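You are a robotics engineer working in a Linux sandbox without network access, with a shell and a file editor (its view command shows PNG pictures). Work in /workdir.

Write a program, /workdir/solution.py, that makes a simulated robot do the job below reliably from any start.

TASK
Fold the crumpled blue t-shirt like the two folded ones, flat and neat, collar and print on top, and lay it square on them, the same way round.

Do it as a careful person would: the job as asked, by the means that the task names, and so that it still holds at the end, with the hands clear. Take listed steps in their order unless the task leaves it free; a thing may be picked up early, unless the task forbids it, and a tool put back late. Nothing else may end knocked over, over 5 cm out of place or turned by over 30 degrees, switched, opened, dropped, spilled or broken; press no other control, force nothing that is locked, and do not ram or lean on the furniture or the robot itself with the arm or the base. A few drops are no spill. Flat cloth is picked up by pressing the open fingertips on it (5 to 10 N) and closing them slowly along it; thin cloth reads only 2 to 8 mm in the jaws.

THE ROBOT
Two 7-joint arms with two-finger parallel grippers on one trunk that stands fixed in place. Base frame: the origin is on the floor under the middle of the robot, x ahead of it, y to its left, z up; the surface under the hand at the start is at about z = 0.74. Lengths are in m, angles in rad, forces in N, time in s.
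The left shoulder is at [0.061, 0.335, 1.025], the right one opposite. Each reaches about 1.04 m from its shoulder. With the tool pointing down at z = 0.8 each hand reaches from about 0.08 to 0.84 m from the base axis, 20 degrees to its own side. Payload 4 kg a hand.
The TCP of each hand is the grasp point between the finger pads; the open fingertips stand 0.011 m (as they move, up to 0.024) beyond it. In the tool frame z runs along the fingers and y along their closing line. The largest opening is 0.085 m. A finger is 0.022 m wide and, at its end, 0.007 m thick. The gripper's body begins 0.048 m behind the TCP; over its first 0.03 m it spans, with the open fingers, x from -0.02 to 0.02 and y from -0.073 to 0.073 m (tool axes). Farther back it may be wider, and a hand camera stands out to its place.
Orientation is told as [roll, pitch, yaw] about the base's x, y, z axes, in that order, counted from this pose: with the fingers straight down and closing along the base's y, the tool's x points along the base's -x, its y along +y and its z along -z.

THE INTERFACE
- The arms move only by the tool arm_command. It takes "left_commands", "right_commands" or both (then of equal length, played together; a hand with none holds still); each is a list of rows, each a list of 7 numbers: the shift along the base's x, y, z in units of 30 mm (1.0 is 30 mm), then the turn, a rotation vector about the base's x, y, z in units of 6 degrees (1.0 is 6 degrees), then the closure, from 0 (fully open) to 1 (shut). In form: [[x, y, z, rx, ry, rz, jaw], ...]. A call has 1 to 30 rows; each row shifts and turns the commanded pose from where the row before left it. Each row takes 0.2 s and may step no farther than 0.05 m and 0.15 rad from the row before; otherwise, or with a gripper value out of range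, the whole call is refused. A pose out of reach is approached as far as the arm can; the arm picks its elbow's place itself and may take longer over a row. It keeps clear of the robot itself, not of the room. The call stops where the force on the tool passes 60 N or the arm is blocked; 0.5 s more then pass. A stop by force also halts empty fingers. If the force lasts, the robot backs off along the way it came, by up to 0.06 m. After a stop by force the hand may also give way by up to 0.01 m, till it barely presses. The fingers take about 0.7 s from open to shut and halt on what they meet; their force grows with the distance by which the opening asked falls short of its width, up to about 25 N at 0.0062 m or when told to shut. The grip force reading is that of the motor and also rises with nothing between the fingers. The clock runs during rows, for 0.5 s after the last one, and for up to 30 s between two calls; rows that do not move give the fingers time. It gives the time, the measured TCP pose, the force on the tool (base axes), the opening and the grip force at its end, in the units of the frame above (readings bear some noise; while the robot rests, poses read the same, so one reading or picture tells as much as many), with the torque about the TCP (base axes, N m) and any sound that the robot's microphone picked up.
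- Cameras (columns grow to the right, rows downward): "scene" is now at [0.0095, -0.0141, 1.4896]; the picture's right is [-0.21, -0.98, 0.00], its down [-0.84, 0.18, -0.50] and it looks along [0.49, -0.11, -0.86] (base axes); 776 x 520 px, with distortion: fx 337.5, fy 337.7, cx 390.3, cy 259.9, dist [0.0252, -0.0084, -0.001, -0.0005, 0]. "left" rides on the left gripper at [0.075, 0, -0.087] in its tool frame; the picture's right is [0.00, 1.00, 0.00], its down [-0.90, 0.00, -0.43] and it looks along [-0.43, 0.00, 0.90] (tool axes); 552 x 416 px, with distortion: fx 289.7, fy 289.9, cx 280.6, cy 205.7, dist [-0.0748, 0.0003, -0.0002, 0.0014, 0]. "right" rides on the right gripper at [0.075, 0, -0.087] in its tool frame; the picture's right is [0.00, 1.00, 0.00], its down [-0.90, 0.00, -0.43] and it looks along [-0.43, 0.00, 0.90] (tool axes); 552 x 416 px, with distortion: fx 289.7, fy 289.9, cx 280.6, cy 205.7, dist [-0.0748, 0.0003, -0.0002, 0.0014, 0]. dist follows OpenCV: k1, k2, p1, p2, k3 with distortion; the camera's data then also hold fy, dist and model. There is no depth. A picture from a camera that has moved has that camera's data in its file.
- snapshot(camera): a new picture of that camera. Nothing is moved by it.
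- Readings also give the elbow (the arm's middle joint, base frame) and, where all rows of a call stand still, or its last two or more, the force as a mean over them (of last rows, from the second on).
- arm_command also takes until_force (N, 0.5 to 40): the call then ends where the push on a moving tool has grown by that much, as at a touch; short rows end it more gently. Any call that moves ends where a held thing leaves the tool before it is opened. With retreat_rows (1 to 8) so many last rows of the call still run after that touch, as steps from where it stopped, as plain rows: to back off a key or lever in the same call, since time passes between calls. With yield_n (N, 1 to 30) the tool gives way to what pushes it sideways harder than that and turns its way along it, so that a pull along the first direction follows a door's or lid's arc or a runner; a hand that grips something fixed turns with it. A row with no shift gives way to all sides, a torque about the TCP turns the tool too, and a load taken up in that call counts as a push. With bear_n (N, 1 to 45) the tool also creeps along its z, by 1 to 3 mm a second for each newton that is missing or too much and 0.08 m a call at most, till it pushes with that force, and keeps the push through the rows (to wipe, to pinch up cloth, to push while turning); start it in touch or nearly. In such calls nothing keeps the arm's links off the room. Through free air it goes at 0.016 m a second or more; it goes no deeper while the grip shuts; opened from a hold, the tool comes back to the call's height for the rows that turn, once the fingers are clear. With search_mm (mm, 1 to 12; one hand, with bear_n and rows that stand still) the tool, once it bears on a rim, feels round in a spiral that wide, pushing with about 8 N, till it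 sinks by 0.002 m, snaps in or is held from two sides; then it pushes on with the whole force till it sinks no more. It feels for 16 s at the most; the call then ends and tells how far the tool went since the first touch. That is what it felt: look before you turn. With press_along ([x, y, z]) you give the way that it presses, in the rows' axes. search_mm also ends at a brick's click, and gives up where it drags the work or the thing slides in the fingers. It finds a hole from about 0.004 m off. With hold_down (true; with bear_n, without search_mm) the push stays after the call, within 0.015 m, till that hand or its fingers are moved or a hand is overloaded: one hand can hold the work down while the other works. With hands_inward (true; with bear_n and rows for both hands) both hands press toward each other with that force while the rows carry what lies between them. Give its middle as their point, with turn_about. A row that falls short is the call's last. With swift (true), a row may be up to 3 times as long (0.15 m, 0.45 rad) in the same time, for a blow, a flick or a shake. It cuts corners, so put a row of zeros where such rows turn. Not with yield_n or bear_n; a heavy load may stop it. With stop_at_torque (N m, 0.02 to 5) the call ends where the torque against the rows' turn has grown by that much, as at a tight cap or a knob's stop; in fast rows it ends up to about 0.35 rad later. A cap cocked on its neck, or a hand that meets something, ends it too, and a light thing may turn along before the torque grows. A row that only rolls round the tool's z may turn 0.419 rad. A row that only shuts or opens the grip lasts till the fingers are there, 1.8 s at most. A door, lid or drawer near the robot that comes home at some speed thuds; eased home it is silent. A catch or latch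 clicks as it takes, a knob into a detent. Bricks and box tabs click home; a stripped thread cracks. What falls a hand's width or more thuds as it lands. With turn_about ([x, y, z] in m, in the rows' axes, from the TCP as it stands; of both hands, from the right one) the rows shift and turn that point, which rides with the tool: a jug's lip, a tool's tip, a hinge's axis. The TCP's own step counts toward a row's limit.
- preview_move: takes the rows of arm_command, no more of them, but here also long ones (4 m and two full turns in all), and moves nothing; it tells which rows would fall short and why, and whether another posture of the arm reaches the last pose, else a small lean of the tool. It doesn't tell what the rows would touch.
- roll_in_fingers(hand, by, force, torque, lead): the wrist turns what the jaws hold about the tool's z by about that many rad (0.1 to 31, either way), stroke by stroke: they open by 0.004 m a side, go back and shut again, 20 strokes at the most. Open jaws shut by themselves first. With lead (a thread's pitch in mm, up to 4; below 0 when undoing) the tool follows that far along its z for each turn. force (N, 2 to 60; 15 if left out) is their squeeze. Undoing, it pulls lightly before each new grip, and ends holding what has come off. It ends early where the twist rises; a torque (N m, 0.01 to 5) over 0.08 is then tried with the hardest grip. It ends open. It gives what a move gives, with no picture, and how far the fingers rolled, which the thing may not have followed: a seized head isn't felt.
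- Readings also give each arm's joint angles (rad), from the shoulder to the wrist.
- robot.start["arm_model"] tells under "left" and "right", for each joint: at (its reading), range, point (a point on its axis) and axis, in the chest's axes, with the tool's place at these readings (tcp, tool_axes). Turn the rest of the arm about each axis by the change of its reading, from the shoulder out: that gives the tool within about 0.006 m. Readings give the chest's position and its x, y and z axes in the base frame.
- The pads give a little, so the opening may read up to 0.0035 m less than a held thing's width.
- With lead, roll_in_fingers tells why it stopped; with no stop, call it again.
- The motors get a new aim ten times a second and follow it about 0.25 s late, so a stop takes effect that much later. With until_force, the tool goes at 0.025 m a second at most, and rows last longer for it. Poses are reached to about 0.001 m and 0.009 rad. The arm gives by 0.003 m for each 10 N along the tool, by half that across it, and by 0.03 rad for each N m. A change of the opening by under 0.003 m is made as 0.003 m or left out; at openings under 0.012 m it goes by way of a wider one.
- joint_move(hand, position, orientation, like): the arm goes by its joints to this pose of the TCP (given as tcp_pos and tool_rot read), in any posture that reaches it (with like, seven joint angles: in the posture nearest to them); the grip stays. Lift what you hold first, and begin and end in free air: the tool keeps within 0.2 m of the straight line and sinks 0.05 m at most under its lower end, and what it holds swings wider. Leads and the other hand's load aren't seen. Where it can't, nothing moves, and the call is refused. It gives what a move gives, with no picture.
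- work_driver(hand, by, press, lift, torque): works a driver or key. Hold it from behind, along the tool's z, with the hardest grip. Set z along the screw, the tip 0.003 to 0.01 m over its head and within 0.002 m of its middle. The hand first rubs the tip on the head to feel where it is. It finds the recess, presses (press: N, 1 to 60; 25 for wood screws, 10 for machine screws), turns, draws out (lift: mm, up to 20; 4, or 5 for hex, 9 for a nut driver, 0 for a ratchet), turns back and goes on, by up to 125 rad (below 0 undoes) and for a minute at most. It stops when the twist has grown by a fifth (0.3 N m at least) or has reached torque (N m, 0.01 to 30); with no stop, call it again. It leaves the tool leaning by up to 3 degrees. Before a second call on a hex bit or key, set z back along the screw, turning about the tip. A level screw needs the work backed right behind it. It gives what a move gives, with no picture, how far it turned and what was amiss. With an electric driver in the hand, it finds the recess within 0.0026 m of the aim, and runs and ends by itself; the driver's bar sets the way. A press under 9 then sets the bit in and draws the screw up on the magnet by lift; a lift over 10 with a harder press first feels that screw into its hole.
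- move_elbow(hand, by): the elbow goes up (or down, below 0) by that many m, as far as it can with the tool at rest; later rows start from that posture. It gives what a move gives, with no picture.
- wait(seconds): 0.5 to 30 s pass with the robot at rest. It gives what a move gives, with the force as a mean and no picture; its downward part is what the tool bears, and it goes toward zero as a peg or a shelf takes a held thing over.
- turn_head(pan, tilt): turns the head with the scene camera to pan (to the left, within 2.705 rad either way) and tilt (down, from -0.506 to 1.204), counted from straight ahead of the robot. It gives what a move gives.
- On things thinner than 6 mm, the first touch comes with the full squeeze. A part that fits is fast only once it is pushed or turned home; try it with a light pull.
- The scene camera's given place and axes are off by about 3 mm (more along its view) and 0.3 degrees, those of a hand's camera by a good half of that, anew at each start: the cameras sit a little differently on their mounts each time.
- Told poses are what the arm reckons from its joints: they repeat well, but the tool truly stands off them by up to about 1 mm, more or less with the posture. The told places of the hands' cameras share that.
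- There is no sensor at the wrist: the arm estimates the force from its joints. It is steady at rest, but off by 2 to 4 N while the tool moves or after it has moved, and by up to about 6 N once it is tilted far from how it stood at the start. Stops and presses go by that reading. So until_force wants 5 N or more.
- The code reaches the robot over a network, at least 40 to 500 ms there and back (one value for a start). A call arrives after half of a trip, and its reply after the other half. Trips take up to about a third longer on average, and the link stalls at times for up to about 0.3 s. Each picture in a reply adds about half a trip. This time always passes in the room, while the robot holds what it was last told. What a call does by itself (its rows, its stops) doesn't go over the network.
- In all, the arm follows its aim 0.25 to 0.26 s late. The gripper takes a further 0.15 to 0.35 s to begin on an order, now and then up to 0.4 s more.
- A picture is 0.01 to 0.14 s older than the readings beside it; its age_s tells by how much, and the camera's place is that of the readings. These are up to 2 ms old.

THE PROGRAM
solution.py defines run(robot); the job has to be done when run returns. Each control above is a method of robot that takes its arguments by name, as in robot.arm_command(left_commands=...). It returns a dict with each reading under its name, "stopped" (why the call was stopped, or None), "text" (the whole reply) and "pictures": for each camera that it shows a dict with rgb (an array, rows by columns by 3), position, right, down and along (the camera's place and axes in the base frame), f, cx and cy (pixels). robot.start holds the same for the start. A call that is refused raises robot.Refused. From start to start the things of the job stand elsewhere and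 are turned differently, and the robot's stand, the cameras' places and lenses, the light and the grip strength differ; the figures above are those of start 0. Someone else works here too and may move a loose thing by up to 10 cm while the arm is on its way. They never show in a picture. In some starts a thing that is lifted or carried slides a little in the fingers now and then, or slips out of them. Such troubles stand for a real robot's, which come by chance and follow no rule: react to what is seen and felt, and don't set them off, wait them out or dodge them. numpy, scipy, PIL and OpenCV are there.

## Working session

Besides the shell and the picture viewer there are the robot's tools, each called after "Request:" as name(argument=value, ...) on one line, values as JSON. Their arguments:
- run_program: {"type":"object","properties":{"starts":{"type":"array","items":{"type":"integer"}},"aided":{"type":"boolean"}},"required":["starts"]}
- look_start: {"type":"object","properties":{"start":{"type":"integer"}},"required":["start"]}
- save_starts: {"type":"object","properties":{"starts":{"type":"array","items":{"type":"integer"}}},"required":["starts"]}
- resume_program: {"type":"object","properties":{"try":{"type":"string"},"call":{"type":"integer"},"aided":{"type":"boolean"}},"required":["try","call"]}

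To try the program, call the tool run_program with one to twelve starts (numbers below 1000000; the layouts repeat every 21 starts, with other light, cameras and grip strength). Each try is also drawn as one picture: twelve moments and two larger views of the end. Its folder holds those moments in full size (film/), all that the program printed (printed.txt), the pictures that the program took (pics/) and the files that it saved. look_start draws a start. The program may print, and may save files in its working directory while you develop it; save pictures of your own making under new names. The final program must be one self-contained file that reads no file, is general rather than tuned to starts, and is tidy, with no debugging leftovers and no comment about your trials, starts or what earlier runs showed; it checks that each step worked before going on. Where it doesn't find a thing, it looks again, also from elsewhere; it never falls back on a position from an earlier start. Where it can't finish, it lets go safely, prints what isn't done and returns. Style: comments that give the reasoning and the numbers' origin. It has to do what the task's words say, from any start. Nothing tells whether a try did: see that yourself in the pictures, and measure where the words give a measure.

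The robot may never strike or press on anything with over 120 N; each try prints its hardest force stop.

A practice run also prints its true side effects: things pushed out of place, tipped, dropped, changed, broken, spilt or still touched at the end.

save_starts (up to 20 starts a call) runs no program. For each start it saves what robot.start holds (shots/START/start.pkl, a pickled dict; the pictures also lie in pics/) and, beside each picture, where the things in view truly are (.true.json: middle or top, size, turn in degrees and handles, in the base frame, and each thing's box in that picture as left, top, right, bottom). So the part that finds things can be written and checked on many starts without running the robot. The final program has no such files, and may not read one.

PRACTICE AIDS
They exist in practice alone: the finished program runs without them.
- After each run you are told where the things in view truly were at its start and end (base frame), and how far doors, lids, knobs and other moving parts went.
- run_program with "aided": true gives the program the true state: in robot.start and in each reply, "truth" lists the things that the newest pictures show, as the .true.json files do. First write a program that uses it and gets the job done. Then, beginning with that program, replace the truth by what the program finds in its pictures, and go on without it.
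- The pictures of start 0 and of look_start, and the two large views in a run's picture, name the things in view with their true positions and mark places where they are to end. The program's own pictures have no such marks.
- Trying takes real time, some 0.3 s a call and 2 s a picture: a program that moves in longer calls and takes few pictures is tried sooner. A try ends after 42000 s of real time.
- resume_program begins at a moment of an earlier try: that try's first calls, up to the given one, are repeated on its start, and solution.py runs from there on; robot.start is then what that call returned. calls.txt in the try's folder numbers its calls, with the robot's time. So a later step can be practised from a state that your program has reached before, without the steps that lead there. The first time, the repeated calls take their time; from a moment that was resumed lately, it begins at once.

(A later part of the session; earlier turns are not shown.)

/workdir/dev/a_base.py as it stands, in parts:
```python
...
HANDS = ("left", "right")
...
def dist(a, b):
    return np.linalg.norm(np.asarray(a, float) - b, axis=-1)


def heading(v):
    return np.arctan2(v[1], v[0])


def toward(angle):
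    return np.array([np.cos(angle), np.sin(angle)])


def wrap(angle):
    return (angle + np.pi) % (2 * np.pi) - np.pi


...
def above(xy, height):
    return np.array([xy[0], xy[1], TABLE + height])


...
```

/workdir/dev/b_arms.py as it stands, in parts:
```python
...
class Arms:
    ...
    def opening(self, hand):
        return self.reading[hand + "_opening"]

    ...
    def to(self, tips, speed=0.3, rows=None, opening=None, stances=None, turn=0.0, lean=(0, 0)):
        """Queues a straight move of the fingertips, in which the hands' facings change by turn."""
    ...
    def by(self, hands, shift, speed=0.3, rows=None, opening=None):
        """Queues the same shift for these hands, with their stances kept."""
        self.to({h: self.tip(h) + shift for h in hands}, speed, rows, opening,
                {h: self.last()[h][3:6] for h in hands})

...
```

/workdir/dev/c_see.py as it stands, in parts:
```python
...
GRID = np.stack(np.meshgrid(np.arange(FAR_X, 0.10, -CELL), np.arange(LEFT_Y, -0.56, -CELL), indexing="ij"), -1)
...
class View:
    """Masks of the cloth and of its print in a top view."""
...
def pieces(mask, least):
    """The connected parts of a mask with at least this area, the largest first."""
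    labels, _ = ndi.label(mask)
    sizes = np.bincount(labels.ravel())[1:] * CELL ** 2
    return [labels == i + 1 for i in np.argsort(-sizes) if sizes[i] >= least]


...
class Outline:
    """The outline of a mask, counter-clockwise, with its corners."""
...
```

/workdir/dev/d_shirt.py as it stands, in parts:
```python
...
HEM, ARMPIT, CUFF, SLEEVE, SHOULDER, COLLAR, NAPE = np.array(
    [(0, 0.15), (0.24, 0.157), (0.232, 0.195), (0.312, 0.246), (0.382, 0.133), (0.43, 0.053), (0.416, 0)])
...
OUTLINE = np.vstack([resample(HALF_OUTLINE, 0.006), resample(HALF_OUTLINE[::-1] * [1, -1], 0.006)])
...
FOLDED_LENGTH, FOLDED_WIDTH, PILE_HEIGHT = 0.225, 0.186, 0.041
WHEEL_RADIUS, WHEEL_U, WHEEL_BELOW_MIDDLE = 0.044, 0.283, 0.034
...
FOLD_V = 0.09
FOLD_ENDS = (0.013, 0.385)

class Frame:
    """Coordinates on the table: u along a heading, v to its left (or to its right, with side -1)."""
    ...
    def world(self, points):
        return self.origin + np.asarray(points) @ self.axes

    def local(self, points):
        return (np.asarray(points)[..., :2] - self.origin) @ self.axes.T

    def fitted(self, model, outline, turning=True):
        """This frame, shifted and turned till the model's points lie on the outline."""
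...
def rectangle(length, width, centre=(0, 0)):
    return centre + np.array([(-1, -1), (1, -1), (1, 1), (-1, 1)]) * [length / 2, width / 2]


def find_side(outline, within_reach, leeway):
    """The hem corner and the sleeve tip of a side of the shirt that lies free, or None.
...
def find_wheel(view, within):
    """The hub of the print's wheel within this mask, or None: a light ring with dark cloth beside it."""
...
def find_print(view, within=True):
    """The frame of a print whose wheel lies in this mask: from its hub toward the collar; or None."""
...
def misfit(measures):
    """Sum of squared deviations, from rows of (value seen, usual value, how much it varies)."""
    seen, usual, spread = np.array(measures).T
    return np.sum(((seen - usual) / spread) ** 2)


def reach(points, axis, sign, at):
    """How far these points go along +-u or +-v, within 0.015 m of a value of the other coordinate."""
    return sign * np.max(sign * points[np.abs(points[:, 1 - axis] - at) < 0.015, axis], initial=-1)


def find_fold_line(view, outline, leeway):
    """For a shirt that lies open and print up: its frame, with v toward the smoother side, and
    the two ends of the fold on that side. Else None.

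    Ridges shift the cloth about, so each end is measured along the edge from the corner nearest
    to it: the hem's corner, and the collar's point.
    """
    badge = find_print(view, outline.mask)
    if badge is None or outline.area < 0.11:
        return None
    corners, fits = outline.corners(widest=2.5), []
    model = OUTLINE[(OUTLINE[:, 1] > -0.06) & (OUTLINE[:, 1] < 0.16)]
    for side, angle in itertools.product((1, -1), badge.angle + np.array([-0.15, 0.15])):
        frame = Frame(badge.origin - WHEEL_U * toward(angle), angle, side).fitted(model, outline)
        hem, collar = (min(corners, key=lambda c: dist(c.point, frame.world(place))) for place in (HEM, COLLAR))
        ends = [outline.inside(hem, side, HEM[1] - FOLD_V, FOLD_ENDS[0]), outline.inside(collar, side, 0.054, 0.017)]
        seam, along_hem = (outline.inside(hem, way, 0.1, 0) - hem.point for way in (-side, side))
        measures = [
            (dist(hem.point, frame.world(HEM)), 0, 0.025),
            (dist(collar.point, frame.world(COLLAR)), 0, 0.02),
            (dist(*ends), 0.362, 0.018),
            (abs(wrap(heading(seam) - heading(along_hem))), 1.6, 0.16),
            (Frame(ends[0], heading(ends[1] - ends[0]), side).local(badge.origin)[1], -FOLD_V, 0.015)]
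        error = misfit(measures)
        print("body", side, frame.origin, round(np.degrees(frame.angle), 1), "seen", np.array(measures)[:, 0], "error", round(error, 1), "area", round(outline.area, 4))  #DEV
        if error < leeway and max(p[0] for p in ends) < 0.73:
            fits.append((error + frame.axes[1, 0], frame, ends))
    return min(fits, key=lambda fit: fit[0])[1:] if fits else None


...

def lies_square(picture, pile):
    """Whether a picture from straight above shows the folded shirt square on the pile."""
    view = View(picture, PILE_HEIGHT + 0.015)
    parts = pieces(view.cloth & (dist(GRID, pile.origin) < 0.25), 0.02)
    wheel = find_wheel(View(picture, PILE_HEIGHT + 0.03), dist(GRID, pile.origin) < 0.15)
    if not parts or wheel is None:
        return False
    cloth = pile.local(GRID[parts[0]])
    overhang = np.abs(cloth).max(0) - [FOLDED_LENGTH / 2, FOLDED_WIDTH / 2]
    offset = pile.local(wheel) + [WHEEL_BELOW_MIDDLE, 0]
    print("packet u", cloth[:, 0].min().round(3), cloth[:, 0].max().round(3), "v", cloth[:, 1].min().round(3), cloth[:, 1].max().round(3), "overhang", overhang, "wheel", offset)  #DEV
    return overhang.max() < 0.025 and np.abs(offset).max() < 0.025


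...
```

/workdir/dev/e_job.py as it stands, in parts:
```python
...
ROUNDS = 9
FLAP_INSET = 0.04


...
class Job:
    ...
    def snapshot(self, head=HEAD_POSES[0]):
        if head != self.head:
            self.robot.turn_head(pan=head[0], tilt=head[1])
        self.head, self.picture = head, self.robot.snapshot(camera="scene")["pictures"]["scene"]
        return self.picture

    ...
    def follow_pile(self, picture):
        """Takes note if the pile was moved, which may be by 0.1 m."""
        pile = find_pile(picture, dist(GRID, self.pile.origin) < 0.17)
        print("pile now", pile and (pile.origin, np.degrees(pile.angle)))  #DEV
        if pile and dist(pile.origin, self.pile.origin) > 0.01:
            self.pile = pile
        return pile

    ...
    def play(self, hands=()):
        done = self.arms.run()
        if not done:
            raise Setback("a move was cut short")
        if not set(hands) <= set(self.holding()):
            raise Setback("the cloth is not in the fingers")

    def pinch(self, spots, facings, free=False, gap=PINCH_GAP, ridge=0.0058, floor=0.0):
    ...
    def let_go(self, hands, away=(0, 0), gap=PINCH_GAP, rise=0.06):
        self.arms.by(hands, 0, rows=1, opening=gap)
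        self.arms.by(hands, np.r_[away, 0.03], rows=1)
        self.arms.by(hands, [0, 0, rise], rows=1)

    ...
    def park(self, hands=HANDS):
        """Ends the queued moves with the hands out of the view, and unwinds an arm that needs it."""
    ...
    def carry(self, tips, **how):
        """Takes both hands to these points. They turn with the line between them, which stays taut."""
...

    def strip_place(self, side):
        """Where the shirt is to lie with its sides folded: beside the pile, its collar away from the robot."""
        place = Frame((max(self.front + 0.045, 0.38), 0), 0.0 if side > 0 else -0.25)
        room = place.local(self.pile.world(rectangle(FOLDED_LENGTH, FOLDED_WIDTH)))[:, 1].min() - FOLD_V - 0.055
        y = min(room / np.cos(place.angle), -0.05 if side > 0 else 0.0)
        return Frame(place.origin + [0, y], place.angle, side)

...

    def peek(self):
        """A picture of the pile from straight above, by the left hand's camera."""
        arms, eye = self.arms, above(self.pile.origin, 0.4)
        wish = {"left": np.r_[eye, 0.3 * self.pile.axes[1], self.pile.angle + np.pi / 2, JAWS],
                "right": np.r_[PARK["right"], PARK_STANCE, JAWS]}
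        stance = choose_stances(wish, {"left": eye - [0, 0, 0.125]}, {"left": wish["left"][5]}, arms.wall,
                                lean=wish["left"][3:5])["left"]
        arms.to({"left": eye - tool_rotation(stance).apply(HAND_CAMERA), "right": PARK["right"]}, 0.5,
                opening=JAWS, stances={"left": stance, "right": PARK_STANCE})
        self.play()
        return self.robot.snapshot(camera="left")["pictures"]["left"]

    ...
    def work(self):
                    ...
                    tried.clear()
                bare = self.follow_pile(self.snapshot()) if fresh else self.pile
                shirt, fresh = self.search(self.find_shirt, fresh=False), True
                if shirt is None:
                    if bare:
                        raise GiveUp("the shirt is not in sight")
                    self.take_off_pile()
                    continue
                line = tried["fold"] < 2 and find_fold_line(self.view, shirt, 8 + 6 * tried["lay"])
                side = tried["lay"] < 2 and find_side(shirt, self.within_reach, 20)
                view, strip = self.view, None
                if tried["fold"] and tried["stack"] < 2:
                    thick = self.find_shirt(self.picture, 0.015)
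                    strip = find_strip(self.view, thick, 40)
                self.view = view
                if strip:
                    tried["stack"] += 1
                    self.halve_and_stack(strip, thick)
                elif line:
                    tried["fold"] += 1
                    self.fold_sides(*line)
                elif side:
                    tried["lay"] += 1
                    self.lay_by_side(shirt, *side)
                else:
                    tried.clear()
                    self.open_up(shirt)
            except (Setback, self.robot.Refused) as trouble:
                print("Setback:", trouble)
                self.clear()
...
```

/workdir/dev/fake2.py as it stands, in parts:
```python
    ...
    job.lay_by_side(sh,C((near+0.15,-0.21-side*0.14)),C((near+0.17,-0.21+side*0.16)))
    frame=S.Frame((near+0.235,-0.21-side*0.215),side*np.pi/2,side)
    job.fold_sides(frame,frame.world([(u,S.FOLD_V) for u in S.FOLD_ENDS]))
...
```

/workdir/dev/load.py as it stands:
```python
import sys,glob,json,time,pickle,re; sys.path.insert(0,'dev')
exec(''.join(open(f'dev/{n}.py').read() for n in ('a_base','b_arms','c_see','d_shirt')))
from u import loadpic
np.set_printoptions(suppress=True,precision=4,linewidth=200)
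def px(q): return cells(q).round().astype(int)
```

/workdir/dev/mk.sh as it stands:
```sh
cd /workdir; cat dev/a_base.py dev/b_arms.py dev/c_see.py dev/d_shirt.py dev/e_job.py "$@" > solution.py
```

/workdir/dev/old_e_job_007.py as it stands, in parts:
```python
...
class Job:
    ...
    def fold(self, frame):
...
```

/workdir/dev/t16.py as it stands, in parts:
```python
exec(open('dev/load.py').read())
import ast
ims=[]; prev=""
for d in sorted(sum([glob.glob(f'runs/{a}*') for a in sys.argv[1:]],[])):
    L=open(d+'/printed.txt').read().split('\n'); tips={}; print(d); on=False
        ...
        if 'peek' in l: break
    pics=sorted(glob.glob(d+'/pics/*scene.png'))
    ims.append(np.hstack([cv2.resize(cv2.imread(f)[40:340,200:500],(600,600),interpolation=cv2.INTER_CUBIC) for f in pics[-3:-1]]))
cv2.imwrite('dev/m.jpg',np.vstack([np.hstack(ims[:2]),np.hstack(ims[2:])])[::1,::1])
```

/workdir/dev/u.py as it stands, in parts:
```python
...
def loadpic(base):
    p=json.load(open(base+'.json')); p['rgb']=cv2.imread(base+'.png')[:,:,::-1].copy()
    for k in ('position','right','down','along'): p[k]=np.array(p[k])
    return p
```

```bash
cd /workdir; cp dev/e_job.py dev/old_e_job_016.py; cp dev/d_shirt.py dev/old_d_shirt_016.py
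python3 - <<'EOF'
p='dev/d_shirt.py'; s=open(p).read()
a=s.index('def find_fold_line'); b=s.index('def lies_square')
s=s[:a]+'''def find_waist(view, outline, leeway):
    """For a shirt that lies open and print up: the left and right end of its middle fold. Else None.

    Ridges shift the cloth about, so each side is fitted by itself, from its armpit to its hem.
    """
    badge = find_print(view, outline.mask)
    if badge is None or outline.area < 0.11:
        return None
    start = Frame(badge.world((-WHEEL_U, 0)), badge.angle).fitted(OUTLINE, outline)
    ends, gaps = [], []
    for side in (1, -1):
        model = OUTLINE[(side * OUTLINE[:, 1] > 0.1) & (OUTLINE[:, 0] > 0.06)]
        frame = start.fitted(model, outline)
        edge = outline.edge[outline.tree.query(frame.world((CREASE_U, side * ARMPIT[1])))[1]]
        ends.append(edge - side * 0.014 * frame.axes[1])
        gaps.append(np.median(outline.gap(frame.world(model))))
    line = Frame(np.mean(ends, 0), heading(ends[0] - ends[1]) - np.pi / 2)
    measures = [(dist(*ends), 0.282, 0.02), (gaps[0], 0.002, 0.003), (gaps[1], 0.002, 0.003),
                (line.local(badge.origin)[0], WHEEL_U - CREASE_U, 0.012), (line.local(badge.origin)[1], 0, 0.018),
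                (wrap(line.angle - badge.angle), 0, 0.15)]
    print("waist", ends, round(np.degrees(line.angle), 1), "seen", np.array(measures)[:, 0], "error", round(misfit(measures), 1), "area", round(outline.area, 4))  #DEV
    return ends if misfit(measures) < leeway else None


def find_half(view, outline, leeway):
    """The frame of a shirt whose lower half is folded under, from the middle of that crease; or None."""
    wheel = find_wheel(view, outline.mask)
    if wheel is None or not 0.06 < outline.area < 0.1:
        return None
    # The crease is the straight edge that passes nearest to the wheel.
    angle = min(np.arange(0, 2 * np.pi, 0.02), key=lambda a: np.max((wheel - outline.edge) @ toward(a)))
    frame, stations = Frame(wheel, angle), np.linspace(-0.1, 0.1, 9)
    slope, offset = np.polyfit(stations, [reach(frame.local(outline.points), 0, -1, v) for v in stations], 1)
    frame = Frame(frame.world((offset, 0)), angle - np.arctan(slope))
    corners = frame.local([c.point for c in outline.corners(0.016, 2.75)])
    left, right = (corners[np.argmin(dist(corners, (COLLAR[0] - CREASE_U, v)))] for v in (COLLAR[1], -COLLAR[1]))
    middle = (left + right) / 2
    frame = Frame(frame.world((0, 0.6 * middle[1])), frame.angle)
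    cloth = frame.local(outline.points)
    measures = [(-offset, 0.08, 0.01), (middle[0], FOLDED_LENGTH, 0.01), (middle[1], 0, 0.012),
                (left[0] - right[0], 0, 0.012), (left[1] - right[1], 2 * COLLAR[1], 0.012),
                (np.ptp([reach(cloth, 0, -1, v) for v in stations]), 0.003, 0.005),
                (reach(cloth, 1, 1, 0.015), 0.155, 0.015), (reach(cloth, 1, -1, 0.015), -0.155, 0.015)]
    print("half", frame.origin, round(np.degrees(frame.angle), 1), "seen", np.array(measures)[:, 0], "error", round(misfit(measures), 1), "area", round(outline.area, 4))  #DEV
    return frame if misfit(measures) < leeway else None


'''+s[b:]
s=s.replace("FOLD_ENDS = (0.013, 0.385)","CREASE_U = 0.2\nFOLD_ENDS = (0.014, 0.176)")
open(p,'w').write(s)

p='dev/e_job.py'; s=open(p).read()
s=s.replace("FLAP_INSET = 0.04\n","")
a=s.index('    def strip_place'); b=s.index('    def peek')
s=s[:a]+'''    def half_place(self):
        """Where the halved shirt is to lie: beside the pile, with its collar to the far right."""
        place = Frame((max(self.front + 0.11, 0.45), 0), -0.65)
        pile = self.pile.world(rectangle(FOLDED_LENGTH, FOLDED_WIDTH))
        shirt = place.world([(0, ARMPIT[1]), SLEEVE - (CREASE_U, 0)])
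        return Frame(place.origin + [0, min(pile[:, 1].min() - shirt[:, 1].max() - 0.035, -0.04)], place.angle)

    def halve(self, ends):
        across = heading(ends[0] - ends[1])
        self.pinch(dict(zip(HANDS, ends)), dict.fromkeys(HANDS, across), free=True)
        place = self.half_place()

        def hold(frame, u, height, width=0.146, **how):
            self.carry({h: above(frame.world((u, v)), height) for h, v in zip(HANDS, (width, -width))}, **how)

        hold(Frame(np.mean(ends, 0), across - np.pi / 2), 0, 0.2, dist(*ends) / 2)
        hold(place, 0.29, 0.27)
        hold(place, 0.28, 0.22, speed=0.2)
        hold(place, 0.22, 0.17, speed=0.2)
        lean = 0.4 * place.axes[0]
        hold(place, 0.04, 0.035, speed=0.2, lean=lean)
        hold(place, 0, 0.012, speed=0.15, lean=lean)
        self.play(HANDS)
        self.let_go(HANDS, -0.02 * place.axes[0], 0.03)
        self.park()

    def fold_onto_pile(self, half):
        hands = HANDS
        spots = {h: half.world((u, -FOLD_V)) for h, u in zip(HANDS, FOLD_ENDS)}
        for floor in (0, -0.001, -0.002):
            if floor:
                self.arms.by(hands, 0, rows=1, opening=0.05)
                self.arms.by(hands, [0, 0, 0.03], rows=1)
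            self.pinch({h: spots[h] for h in hands}, dict.fromkeys(hands, half.angle),
                       gap=0.045 - 5 * floor, ridge=0.0075, floor=floor)
            hands = [h for h in hands if self.arms.opening(h) < 0.0038]
            if not hands:
                break

        def hold(frame, back, height, **how):
            self.carry({h: above(frame.world((u, back - FOLD_V)), PILE_HEIGHT + height)
                        for h, u in zip(HANDS, np.add(FOLD_ENDS, (-0.003, 0.003)))}, **how)

        self.arms.by(HANDS, [0, 0, 0.05])
        hold(half, 0.06, 0.25)
        hold(half, 0.04, 0.37)
        self.play(HANDS)
        self.follow_pile(self.snapshot())
        top = Frame(self.pile.world((-FOLDED_LENGTH / 2, 0)), self.pile.angle)
        hold(top, 0, 0.37, speed=0.25)
        hold(top, 0.015, 0.35, rows=3)
        self.play(HANDS)
        self.snapshot()  #DEV
        lean = 0.3 * top.axes[1]
        hold(top, 0.205, 0.16, speed=0.2)
        hold(top, 0.15, 0.155, speed=0.15)
        hold(top, 0.03, 0.045, speed=0.2, lean=lean)
        hold(top, 0, 0.02, speed=0.15, lean=lean)
        self.play(HANDS)
        self.stacked = True
        self.let_go(HANDS, -0.02 * top.axes[1], 0.03, 0.04)
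        self.arms.to({"left": above(top.world((0, -0.08)), 0.2), "right": above(top.world((0.15, -0.3)), 0.2)}, 0.5)

'''+s[b:]
a=s.index('                line = tried["fold"]'); b=s.index('                elif side:')
s=s[:a]+'''                half = tried["halve"] and tried["stack"] < 2 and find_half(self.view, shirt, 60)
                waist = tried["halve"] < 2 and find_waist(self.view, shirt, 10 + 6 * tried["lay"])
                side = tried["lay"] < 2 and find_side(shirt, self.within_reach, 20)
                if half:
                    tried["stack"] += 1
                    self.fold_onto_pile(half)
                elif waist:
                    tried["halve"] += 1
                    self.halve(waist)
'''+s[b:]
open(p,'w').write(s)

p='dev/fake2.py'; s=open(p).read()
a=s.index('    frame=S.Frame((near+0.235')
s=s[:a]+'''    frame=S.Frame((near+0.2,-0.21-side*0.2),side*1.33)
    job.halve(list(frame.world([(0.2,0.141),(0.2,-0.141)])))
    if side==1: continue
    half=job.half_place(); print('   half',half.origin)
    job.fold_onto_pile(half)
    job.robot.snapshot=lambda camera:dict(pictures={camera:None}); job.peek()
'''
open(p,'w').write(s)
EOF
cat > dev/t12.py <<'EOF'
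exec(open('dev/load.py').read())
ims=[]
for d in sorted(sum([glob.glob(f'runs/{a}*') for a in sys.argv[1:]],[])):
    for f in sorted(glob.glob(d+'/pics/*scene.png'))[2:]:
        p=loadpic(f[:-4]); v=View(p,0.005); ps=pieces(v.cloth&(GRID[...,1]<0.07)&(GRID[...,1]>-0.53),0.11)
        if not ps: continue
        o=Outline(ps[0]); print(f); e=find_waist(v,o,1e9)
        im=np.ascontiguousarray(v.rgb[...,::-1])
        if e is not None: cv2.line(im,px(e[0]),px(e[1]),(0,0,255),1)
        c,r=px(o.centre); im=np.pad(im,((150,150),(150,150),(0,0)))[r:r+300,c:c+300]; cv2.putText(im,f[5:16]+f[-13:-10],(2,12),0,0.4,(0,0,255)); ims.append(im)
while len(ims)%6: ims.append(ims[0]*0)
cv2.imwrite('dev/m.jpg',np.vstack([np.hstack(ims[i:i+6]) for i in range(0,len(ims),6)]))
EOF
python3 dev/t12.py 012 013 014 015 | cut -c1-200
sh dev/mk.sh; (python3 dev/fake2.py 0 1 2 3 4 5 6 7 8 9 > /tmp/a.txt 2>&1 &  python3 dev/fake2.py 10 11 12 13 14 15 16 17 18 19 > /tmp/b.txt 2>&1; wait); cat /tmp/a.txt /tmp/b.txt | grep -v "side lay" | sed -z 's/\n   half/ half/g' | cut -c1-170
```

```text
runs/012_start10/pics/025_scene.png
waist [array([ 0.6301, -0.1124]), array([ 0.3812, -0.2211])] -66.4 seen [ 0.2716  0.0022  0.0023  0.0749 -0.0035  0.0296] error 0.8 area 0.1332
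runs/012_start10/pics/032_scene.png
runs/012_start10/pics/034_scene.png
runs/012_start16/pics/025_scene.png
waist [array([ 0.7437, -0.1249]), array([ 0.4815, -0.2186])] -70.3 seen [ 0.2785  0.0026  0.0016  0.0811 -0.0077  0.1945] error 2.0 area 0.1254
runs/012_start16/pics/031_scene.png
waist [array([ 0.7422, -0.1235]), array([ 0.4845, -0.2231])] -68.9 seen [ 0.2763  0.0022  0.0023  0.077  -0.0108  0.1827] error 2.2 area 0.125
runs/012_start16/pics/037_scene.png
waist [array([ 0.7348, -0.1206]), array([ 0.4768, -0.2181])] -69.3 seen [ 0.2758  0.0023  0.0029  0.075  -0.01    0.1116] error 1.5 area 0.1245
runs/012_start3/pics/025_scene.png
waist [array([ 0.6494, -0.1323]), array([ 0.3841, -0.2163])] -72.4 seen [ 0.2783  0.0024  0.0015  0.0761 -0.0071  0.0496] error 0.7 area 0.1323
runs/012_start3/pics/029_scene.png
runs/012_start3/pics/031_scene.png
runs/012_start9/pics/025_scene.png
waist [array([ 0.6408, -0.1252]), array([ 0.3855, -0.2122])] -71.2 seen [ 0.2698  0.0028  0.0022  0.0774 -0.0001  0.0549] error 0.8 area 0.1295
runs/012_start9/pics/035_scene.png
runs/013_start10/pics/049_scene.png
waist [array([ 0.3498, -0.2538]), array([ 0.612 , -0.2668])] 87.2 seen [ 0.2626  0.0036  0.0032  0.0786 -0.012   0.0669] error 2.2 area 0.1214
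runs/013_start16/pics/025_scene.png
waist [array([ 0.7826, -0.1434]), array([ 0.514 , -0.1793])] -82.4 seen [ 0.271   0.0038  0.0048  0.0705 -0.0097  0.2741] error 6.3 area 0.1265
runs/013_start16/pics/031_scene.png
waist [array([ 0.7892, -0.143 ]), array([ 0.5144, -0.1757])] -83.2 seen [ 0.2768  0.0031  0.003   0.0731 -0.0095  0.2621] error 4.4 area 0.1297
runs/013_start16/pics/051_scene.png
waist [array([ 0.6969, -0.0866]), array([ 0.807 , -0.3305])] 24.3 seen [ 0.2676  0.007   0.004   0.1009 -0.009  -0.0399] error 6.3 area 0.1152
runs/013_start16/pics/053_scene.png
waist [array([ 0.6971, -0.0855]), array([ 0.7935, -0.3302])] 21.5 seen [ 0.263   0.0071  0.0049  0.1093 -0.002  -0.118 ] error 10.2 area 0.1109
runs/013_start16/pics/066_scene.png
waist [array([ 0.5859, -0.2535]), array([ 0.8559, -0.247 ])] -268.6 seen [ 0.2701  0.0041  0.0035  0.08   -0.011   0.4039] error 8.8 area 0.1288
runs/013_start5/pics/025_scene.png
waist [array([ 0.8952, -0.1331]), array([ 0.6239, -0.1755])] -81.1 seen [ 0.2746  0.0021  0.0054  0.0959  0.0023 -0.0669] error 2.8 area 0.1287
runs/013_start5/pics/031_scene.png
waist [array([ 0.8832, -0.1151]), array([ 0.6141, -0.1699])] -78.5 seen [ 0.2746  0.0022  0.0032  0.0687 -0.0129 -0.3657] error 8.2 area 0.123
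runs/013_start9/pics/025_scene.png
waist [array([ 0.6706, -0.1335]), array([ 0.3885, -0.1805])] -80.5 seen [ 0.2861  0.0017  0.0033  0.0739 -0.0068  0.155 ] error 2.0 area 0.134
runs/013_start9/pics/031_scene.png
waist [array([ 0.6658, -0.1287]), array([ 0.386 , -0.1742])] -80.8 seen [ 0.2835  0.0011  0.0034  0.0731 -0.0087  0.1511] error 2.3 area 0.1323
runs/013_start9/pics/052_scene.png
runs/013_start9/pics/059_scene.png
runs/014_start10/pics/025_scene.png
waist [array([ 0.6258, -0.0893]), array([ 0.3732, -0.1956])] -67.2 seen [ 0.274   0.0021  0.0042  0.071  -0.012   0.1269] error 2.8 area 0.1234
runs/014_start16/pics/025_scene.png
runs/014_start16/pics/031_scene.png
waist [array([ 0.7583, -0.1184]), array([ 0.4953, -0.194 ])] -73.9 seen [ 0.2736  0.0024  0.0037  0.0857  0.0021 -0.0479] error 0.7 area 0.1294
runs/014_start5/pics/025_scene.png
waist [array([ 0.8601, -0.1426]), array([ 0.601 , -0.1989])] -77.7 seen [0.2651 0.0036 0.0017 0.0915 0.0006 0.0457] error 1.6 area 0.132
runs/014_start9/pics/025_scene.png
waist [array([ 0.6495, -0.1306]), array([ 0.3778, -0.2048])] -74.7 seen [ 0.2817  0.0023  0.0021  0.0816 -0.0022 -0.0248] error 0.1 area 0.1337
runs/015_start13/pics/025_scene.png
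waist [array([ 0.6609, -0.1116]), array([ 0.3958, -0.1983])] -71.9 seen [ 0.2789  0.0021  0.0037  0.0724 -0.0072  0.0626] error 1.4 area 0.1272
runs/015_start18/pics/025_scene.png
waist [array([ 0.6571, -0.1334]), array([ 0.3758, -0.1981])] -77.1 seen [ 0.2887  0.0026  0.0019  0.0786 -0.0031 -0.0119] error 0.3 area 0.1383
runs/015_start5/pics/024_scene.png
waist [array([ 0.8764, -0.1391]), array([ 0.6018, -0.2006])] -77.4 seen [ 0.2814  0.0021  0.0017  0.0707 -0.0098  0.0688] error 1.6 area 0.137
runs/015_start9/pics/025_scene.png
waist [array([ 0.6421, -0.1346]), array([ 0.3679, -0.2019])] -76.2 seen [ 0.2824  0.0013  0.0025  0.0726 -0.0096  0.0539] error 1.2 area 0.1326
0 side -1 pile [0.44 0.21] 0 half [ 0.45 -0.05]
    ['fold_onto_pile'] clear 0.047 ['left limit 0.91', 'right limit 0.85', 'right limit 0.86']
    ['fold_onto_pile'] clear 0.042 ['left elbow y 0.33', 'left elbow y 0.33 limit 0.85', 'left elbow y 0.34 limit 0.88']
0 side 1 pile [0.44 0.21] 0
    ['park', 'halve'] clear 0.117 ['right elbow x 0.05', 'right elbow x 0.07']
1 side -1 pile [0.53 0.23] -10 half [ 0.45 -0.04]
    ['fold_onto_pile'] clear 0.05 ['left limit 0.86', 'left limit 0.88', 'right limit 0.85']
    ['fold_onto_pile'] clear 0.05 ['left elbow y 0.34', 'left elbow y 0.35', 'left elbow y 0.35 limit 0.87']
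1 side 1 pile [0.53 0.23] -10
    ['park', 'halve'] clear 0.117 ['right elbow x 0.05', 'right elbow x 0.07']
2 side -1 pile [0.53 0.2 ] -4 half [ 0.45 -0.06]
    ['fold_onto_pile'] clear 0.048 ['left limit 0.86', 'left limit 0.87', 'right limit 0.85']
2 side 1 pile [0.53 0.2 ] -4
    ['park', 'halve'] clear 0.118 ['right elbow x 0.05', 'right elbow x 0.07']
3 side -1 pile [0.49 0.26] 4 half [ 0.45 -0.04]
    ['fold_onto_pile'] clear 0.051 ['left limit 0.86', 'left limit 0.87']
3 side 1 pile [0.49 0.26] 4
    ['park', 'halve'] clear 0.118 ['right elbow x 0.05', 'right elbow x 0.06', 'right elbow x 0.07']
4 side -1 pile [0.71 0.19] -19 half [ 0.5  -0.09]
4 side 1 pile [0.71 0.19] -19
    ['park', 'halve'] clear 0.137 ['right elbow x 0.06', 'right elbow x 0.07']
5 side -1 pile [0.68 0.25] 8 half [ 0.61 -0.04]
    ['peek'] clear 0.056 ['left limit 0.87']
5 side 1 pile [0.68 0.25] 8
    ['halve'] clear 0.15 ['left elbow y 0.34']
    ['park', 'halve'] clear 0.152 ['left elbow y 0.35', 'left elbow y 0.36', 'left elbow y 0.37']
6 side -1 pile [0.52 0.22] -24 half [ 0.45 -0.08]
    ['fold_onto_pile'] clear 0.048 ['left limit 0.87', 'left limit 0.90', 'left limit 0.91']
    ['fold_onto_pile'] clear 0.049 ['left elbow y 0.33', 'left elbow y 0.33 limit 0.87', 'left elbow y 0.34']
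6 side 1 pile [0.52 0.22] -24
    ['park', 'halve'] clear 0.118 ['right elbow x 0.06', 'right elbow x 0.08']
7 side -1 pile [0.47 0.25] -9 half [ 0.45 -0.04]
    ['fold_onto_pile'] clear 0.048 ['left limit 0.90', 'left limit 0.91', 'right limit 0.85']
    ['fold_onto_pile'] clear 0.053 ['left limit 0.86']
7 side 1 pile [0.47 0.25] -9
    ['park', 'halve'] clear 0.118 ['right elbow x 0.05', 'right elbow x 0.06', 'right elbow x 0.07']
8 side -1 pile [0.63 0.23] -20 half [ 0.45 -0.06]
    ['fold_onto_pile'] clear 0.05 ['left limit 0.85', 'left limit 0.86']
8 side 1 pile [0.63 0.23] -20
    ['park', 'halve'] clear 0.118 ['right elbow x 0.05', 'right elbow x 0.07']
9 side -1 pile [0.45 0.23] 14 half [ 0.45 -0.05]
    ['fold_onto_pile'] clear 0.047 ['left limit 0.88', 'left limit 0.89', 'left limit 0.90']
    ['fold_onto_pile'] clear 0.053 ['left limit 0.87']
9 side 1 pile [0.45 0.23] 14
    ['park', 'halve'] clear 0.117 ['right elbow x 0.05', 'right elbow x 0.07']
10 side -1 pile [0.51 0.23] 29 half [ 0.45 -0.07]
    ['peek'] clear 0.054 ['left limit 0.85']
10 side 1 pile [0.51 0.23] 29
    ['park', 'halve'] clear 0.117 ['right elbow x 0.06', 'right elbow x 0.08']
11 side -1 pile [0.48 0.18] 7 half [ 0.45 -0.09]
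    ['fold_onto_pile'] clear 0.052 ['left limit 0.85', 'left limit 0.86', 'right limit 0.85']
11 side 1 pile [0.48 0.18] 7
    ['park', 'halve'] clear 0.129 ['right elbow x 0.07']
12 side -1 pile [0.49 0.26] 4 half [ 0.45 -0.04]
    ['fold_onto_pile'] clear 0.051 ['left limit 0.86', 'left limit 0.87', 'left limit 0.88']
12 side 1 pile [0.49 0.26] 4
    ['park', 'halve'] clear 0.117 ['right elbow x 0.05', 'right elbow x 0.07', 'right elbow x 0.08']
13 side -1 pile [0.57 0.19] 20 half [ 0.45 -0.1 ]
    ['peek'] clear 0.054 ['left limit 0.89']
13 side 1 pile [0.57 0.19] 20
    ['park', 'halve'] clear 0.13 ['right elbow x 0.07']
14 side -1 pile [0.59 0.25] -9 half [ 0.45 -0.04]
    ['fold_onto_pile'] clear 0.05 ['left limit 0.87']
14 side 1 pile [0.59 0.25] -9
    ['park', 'halve'] clear 0.118 ['right elbow x 0.05', 'right elbow x 0.06', 'right elbow x 0.07']
15 side -1 pile [0.53 0.21] -6 half [ 0.45 -0.06]
    ['fold_onto_pile'] clear 0.05 ['left limit 0.86', 'left limit 0.88', 'right limit 0.85']
    ['fold_onto_pile'] clear 0.048 ['left elbow y 0.33', 'left elbow y 0.34', 'left elbow y 0.35']
15 side 1 pile [0.53 0.21] -6
    ['park', 'halve'] clear 0.117 ['right elbow x 0.06', 'right elbow x 0.07']
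16 side -1 pile [0.68 0.2 ] -24 half [ 0.5 -0.1]
16 side 1 pile [0.68 0.2 ] -24
    ['park', 'halve'] clear 0.137 ['right elbow x 0.06', 'right elbow x 0.07']
17 side -1 pile [0.52 0.23] 22 half [ 0.45 -0.06]
    ['fold_onto_pile'] clear 0.048 ['left limit 0.85']
17 side 1 pile [0.52 0.23] 22
    ['park', 'halve'] clear 0.118 ['right elbow x 0.05', 'right elbow x 0.07']
18 side -1 pile [0.4  0.21] 25 half [ 0.45 -0.08]
    ['fold_onto_pile'] clear 0.048 ['left limit 0.89', 'right limit 0.85', 'right limit 0.86']
    ['fold_onto_pile'] clear 0.049 ['left limit 0.85', 'left limit 0.87']
18 side 1 pile [0.4  0.21] 25
    ['park', 'halve'] clear 0.117 ['right elbow x 0.06', 'right elbow x 0.08']
19 side -1 pile [0.62 0.2 ] -29 half [ 0.5  -0.09]
    ['fold_onto_pile'] clear 0.056 ['left limit 0.86', 'left limit 0.87']
19 side 1 pile [0.62 0.2 ] -29
    ['park', 'halve'] clear 0.137 ['right elbow x 0.06', 'right elbow x 0.07']
```

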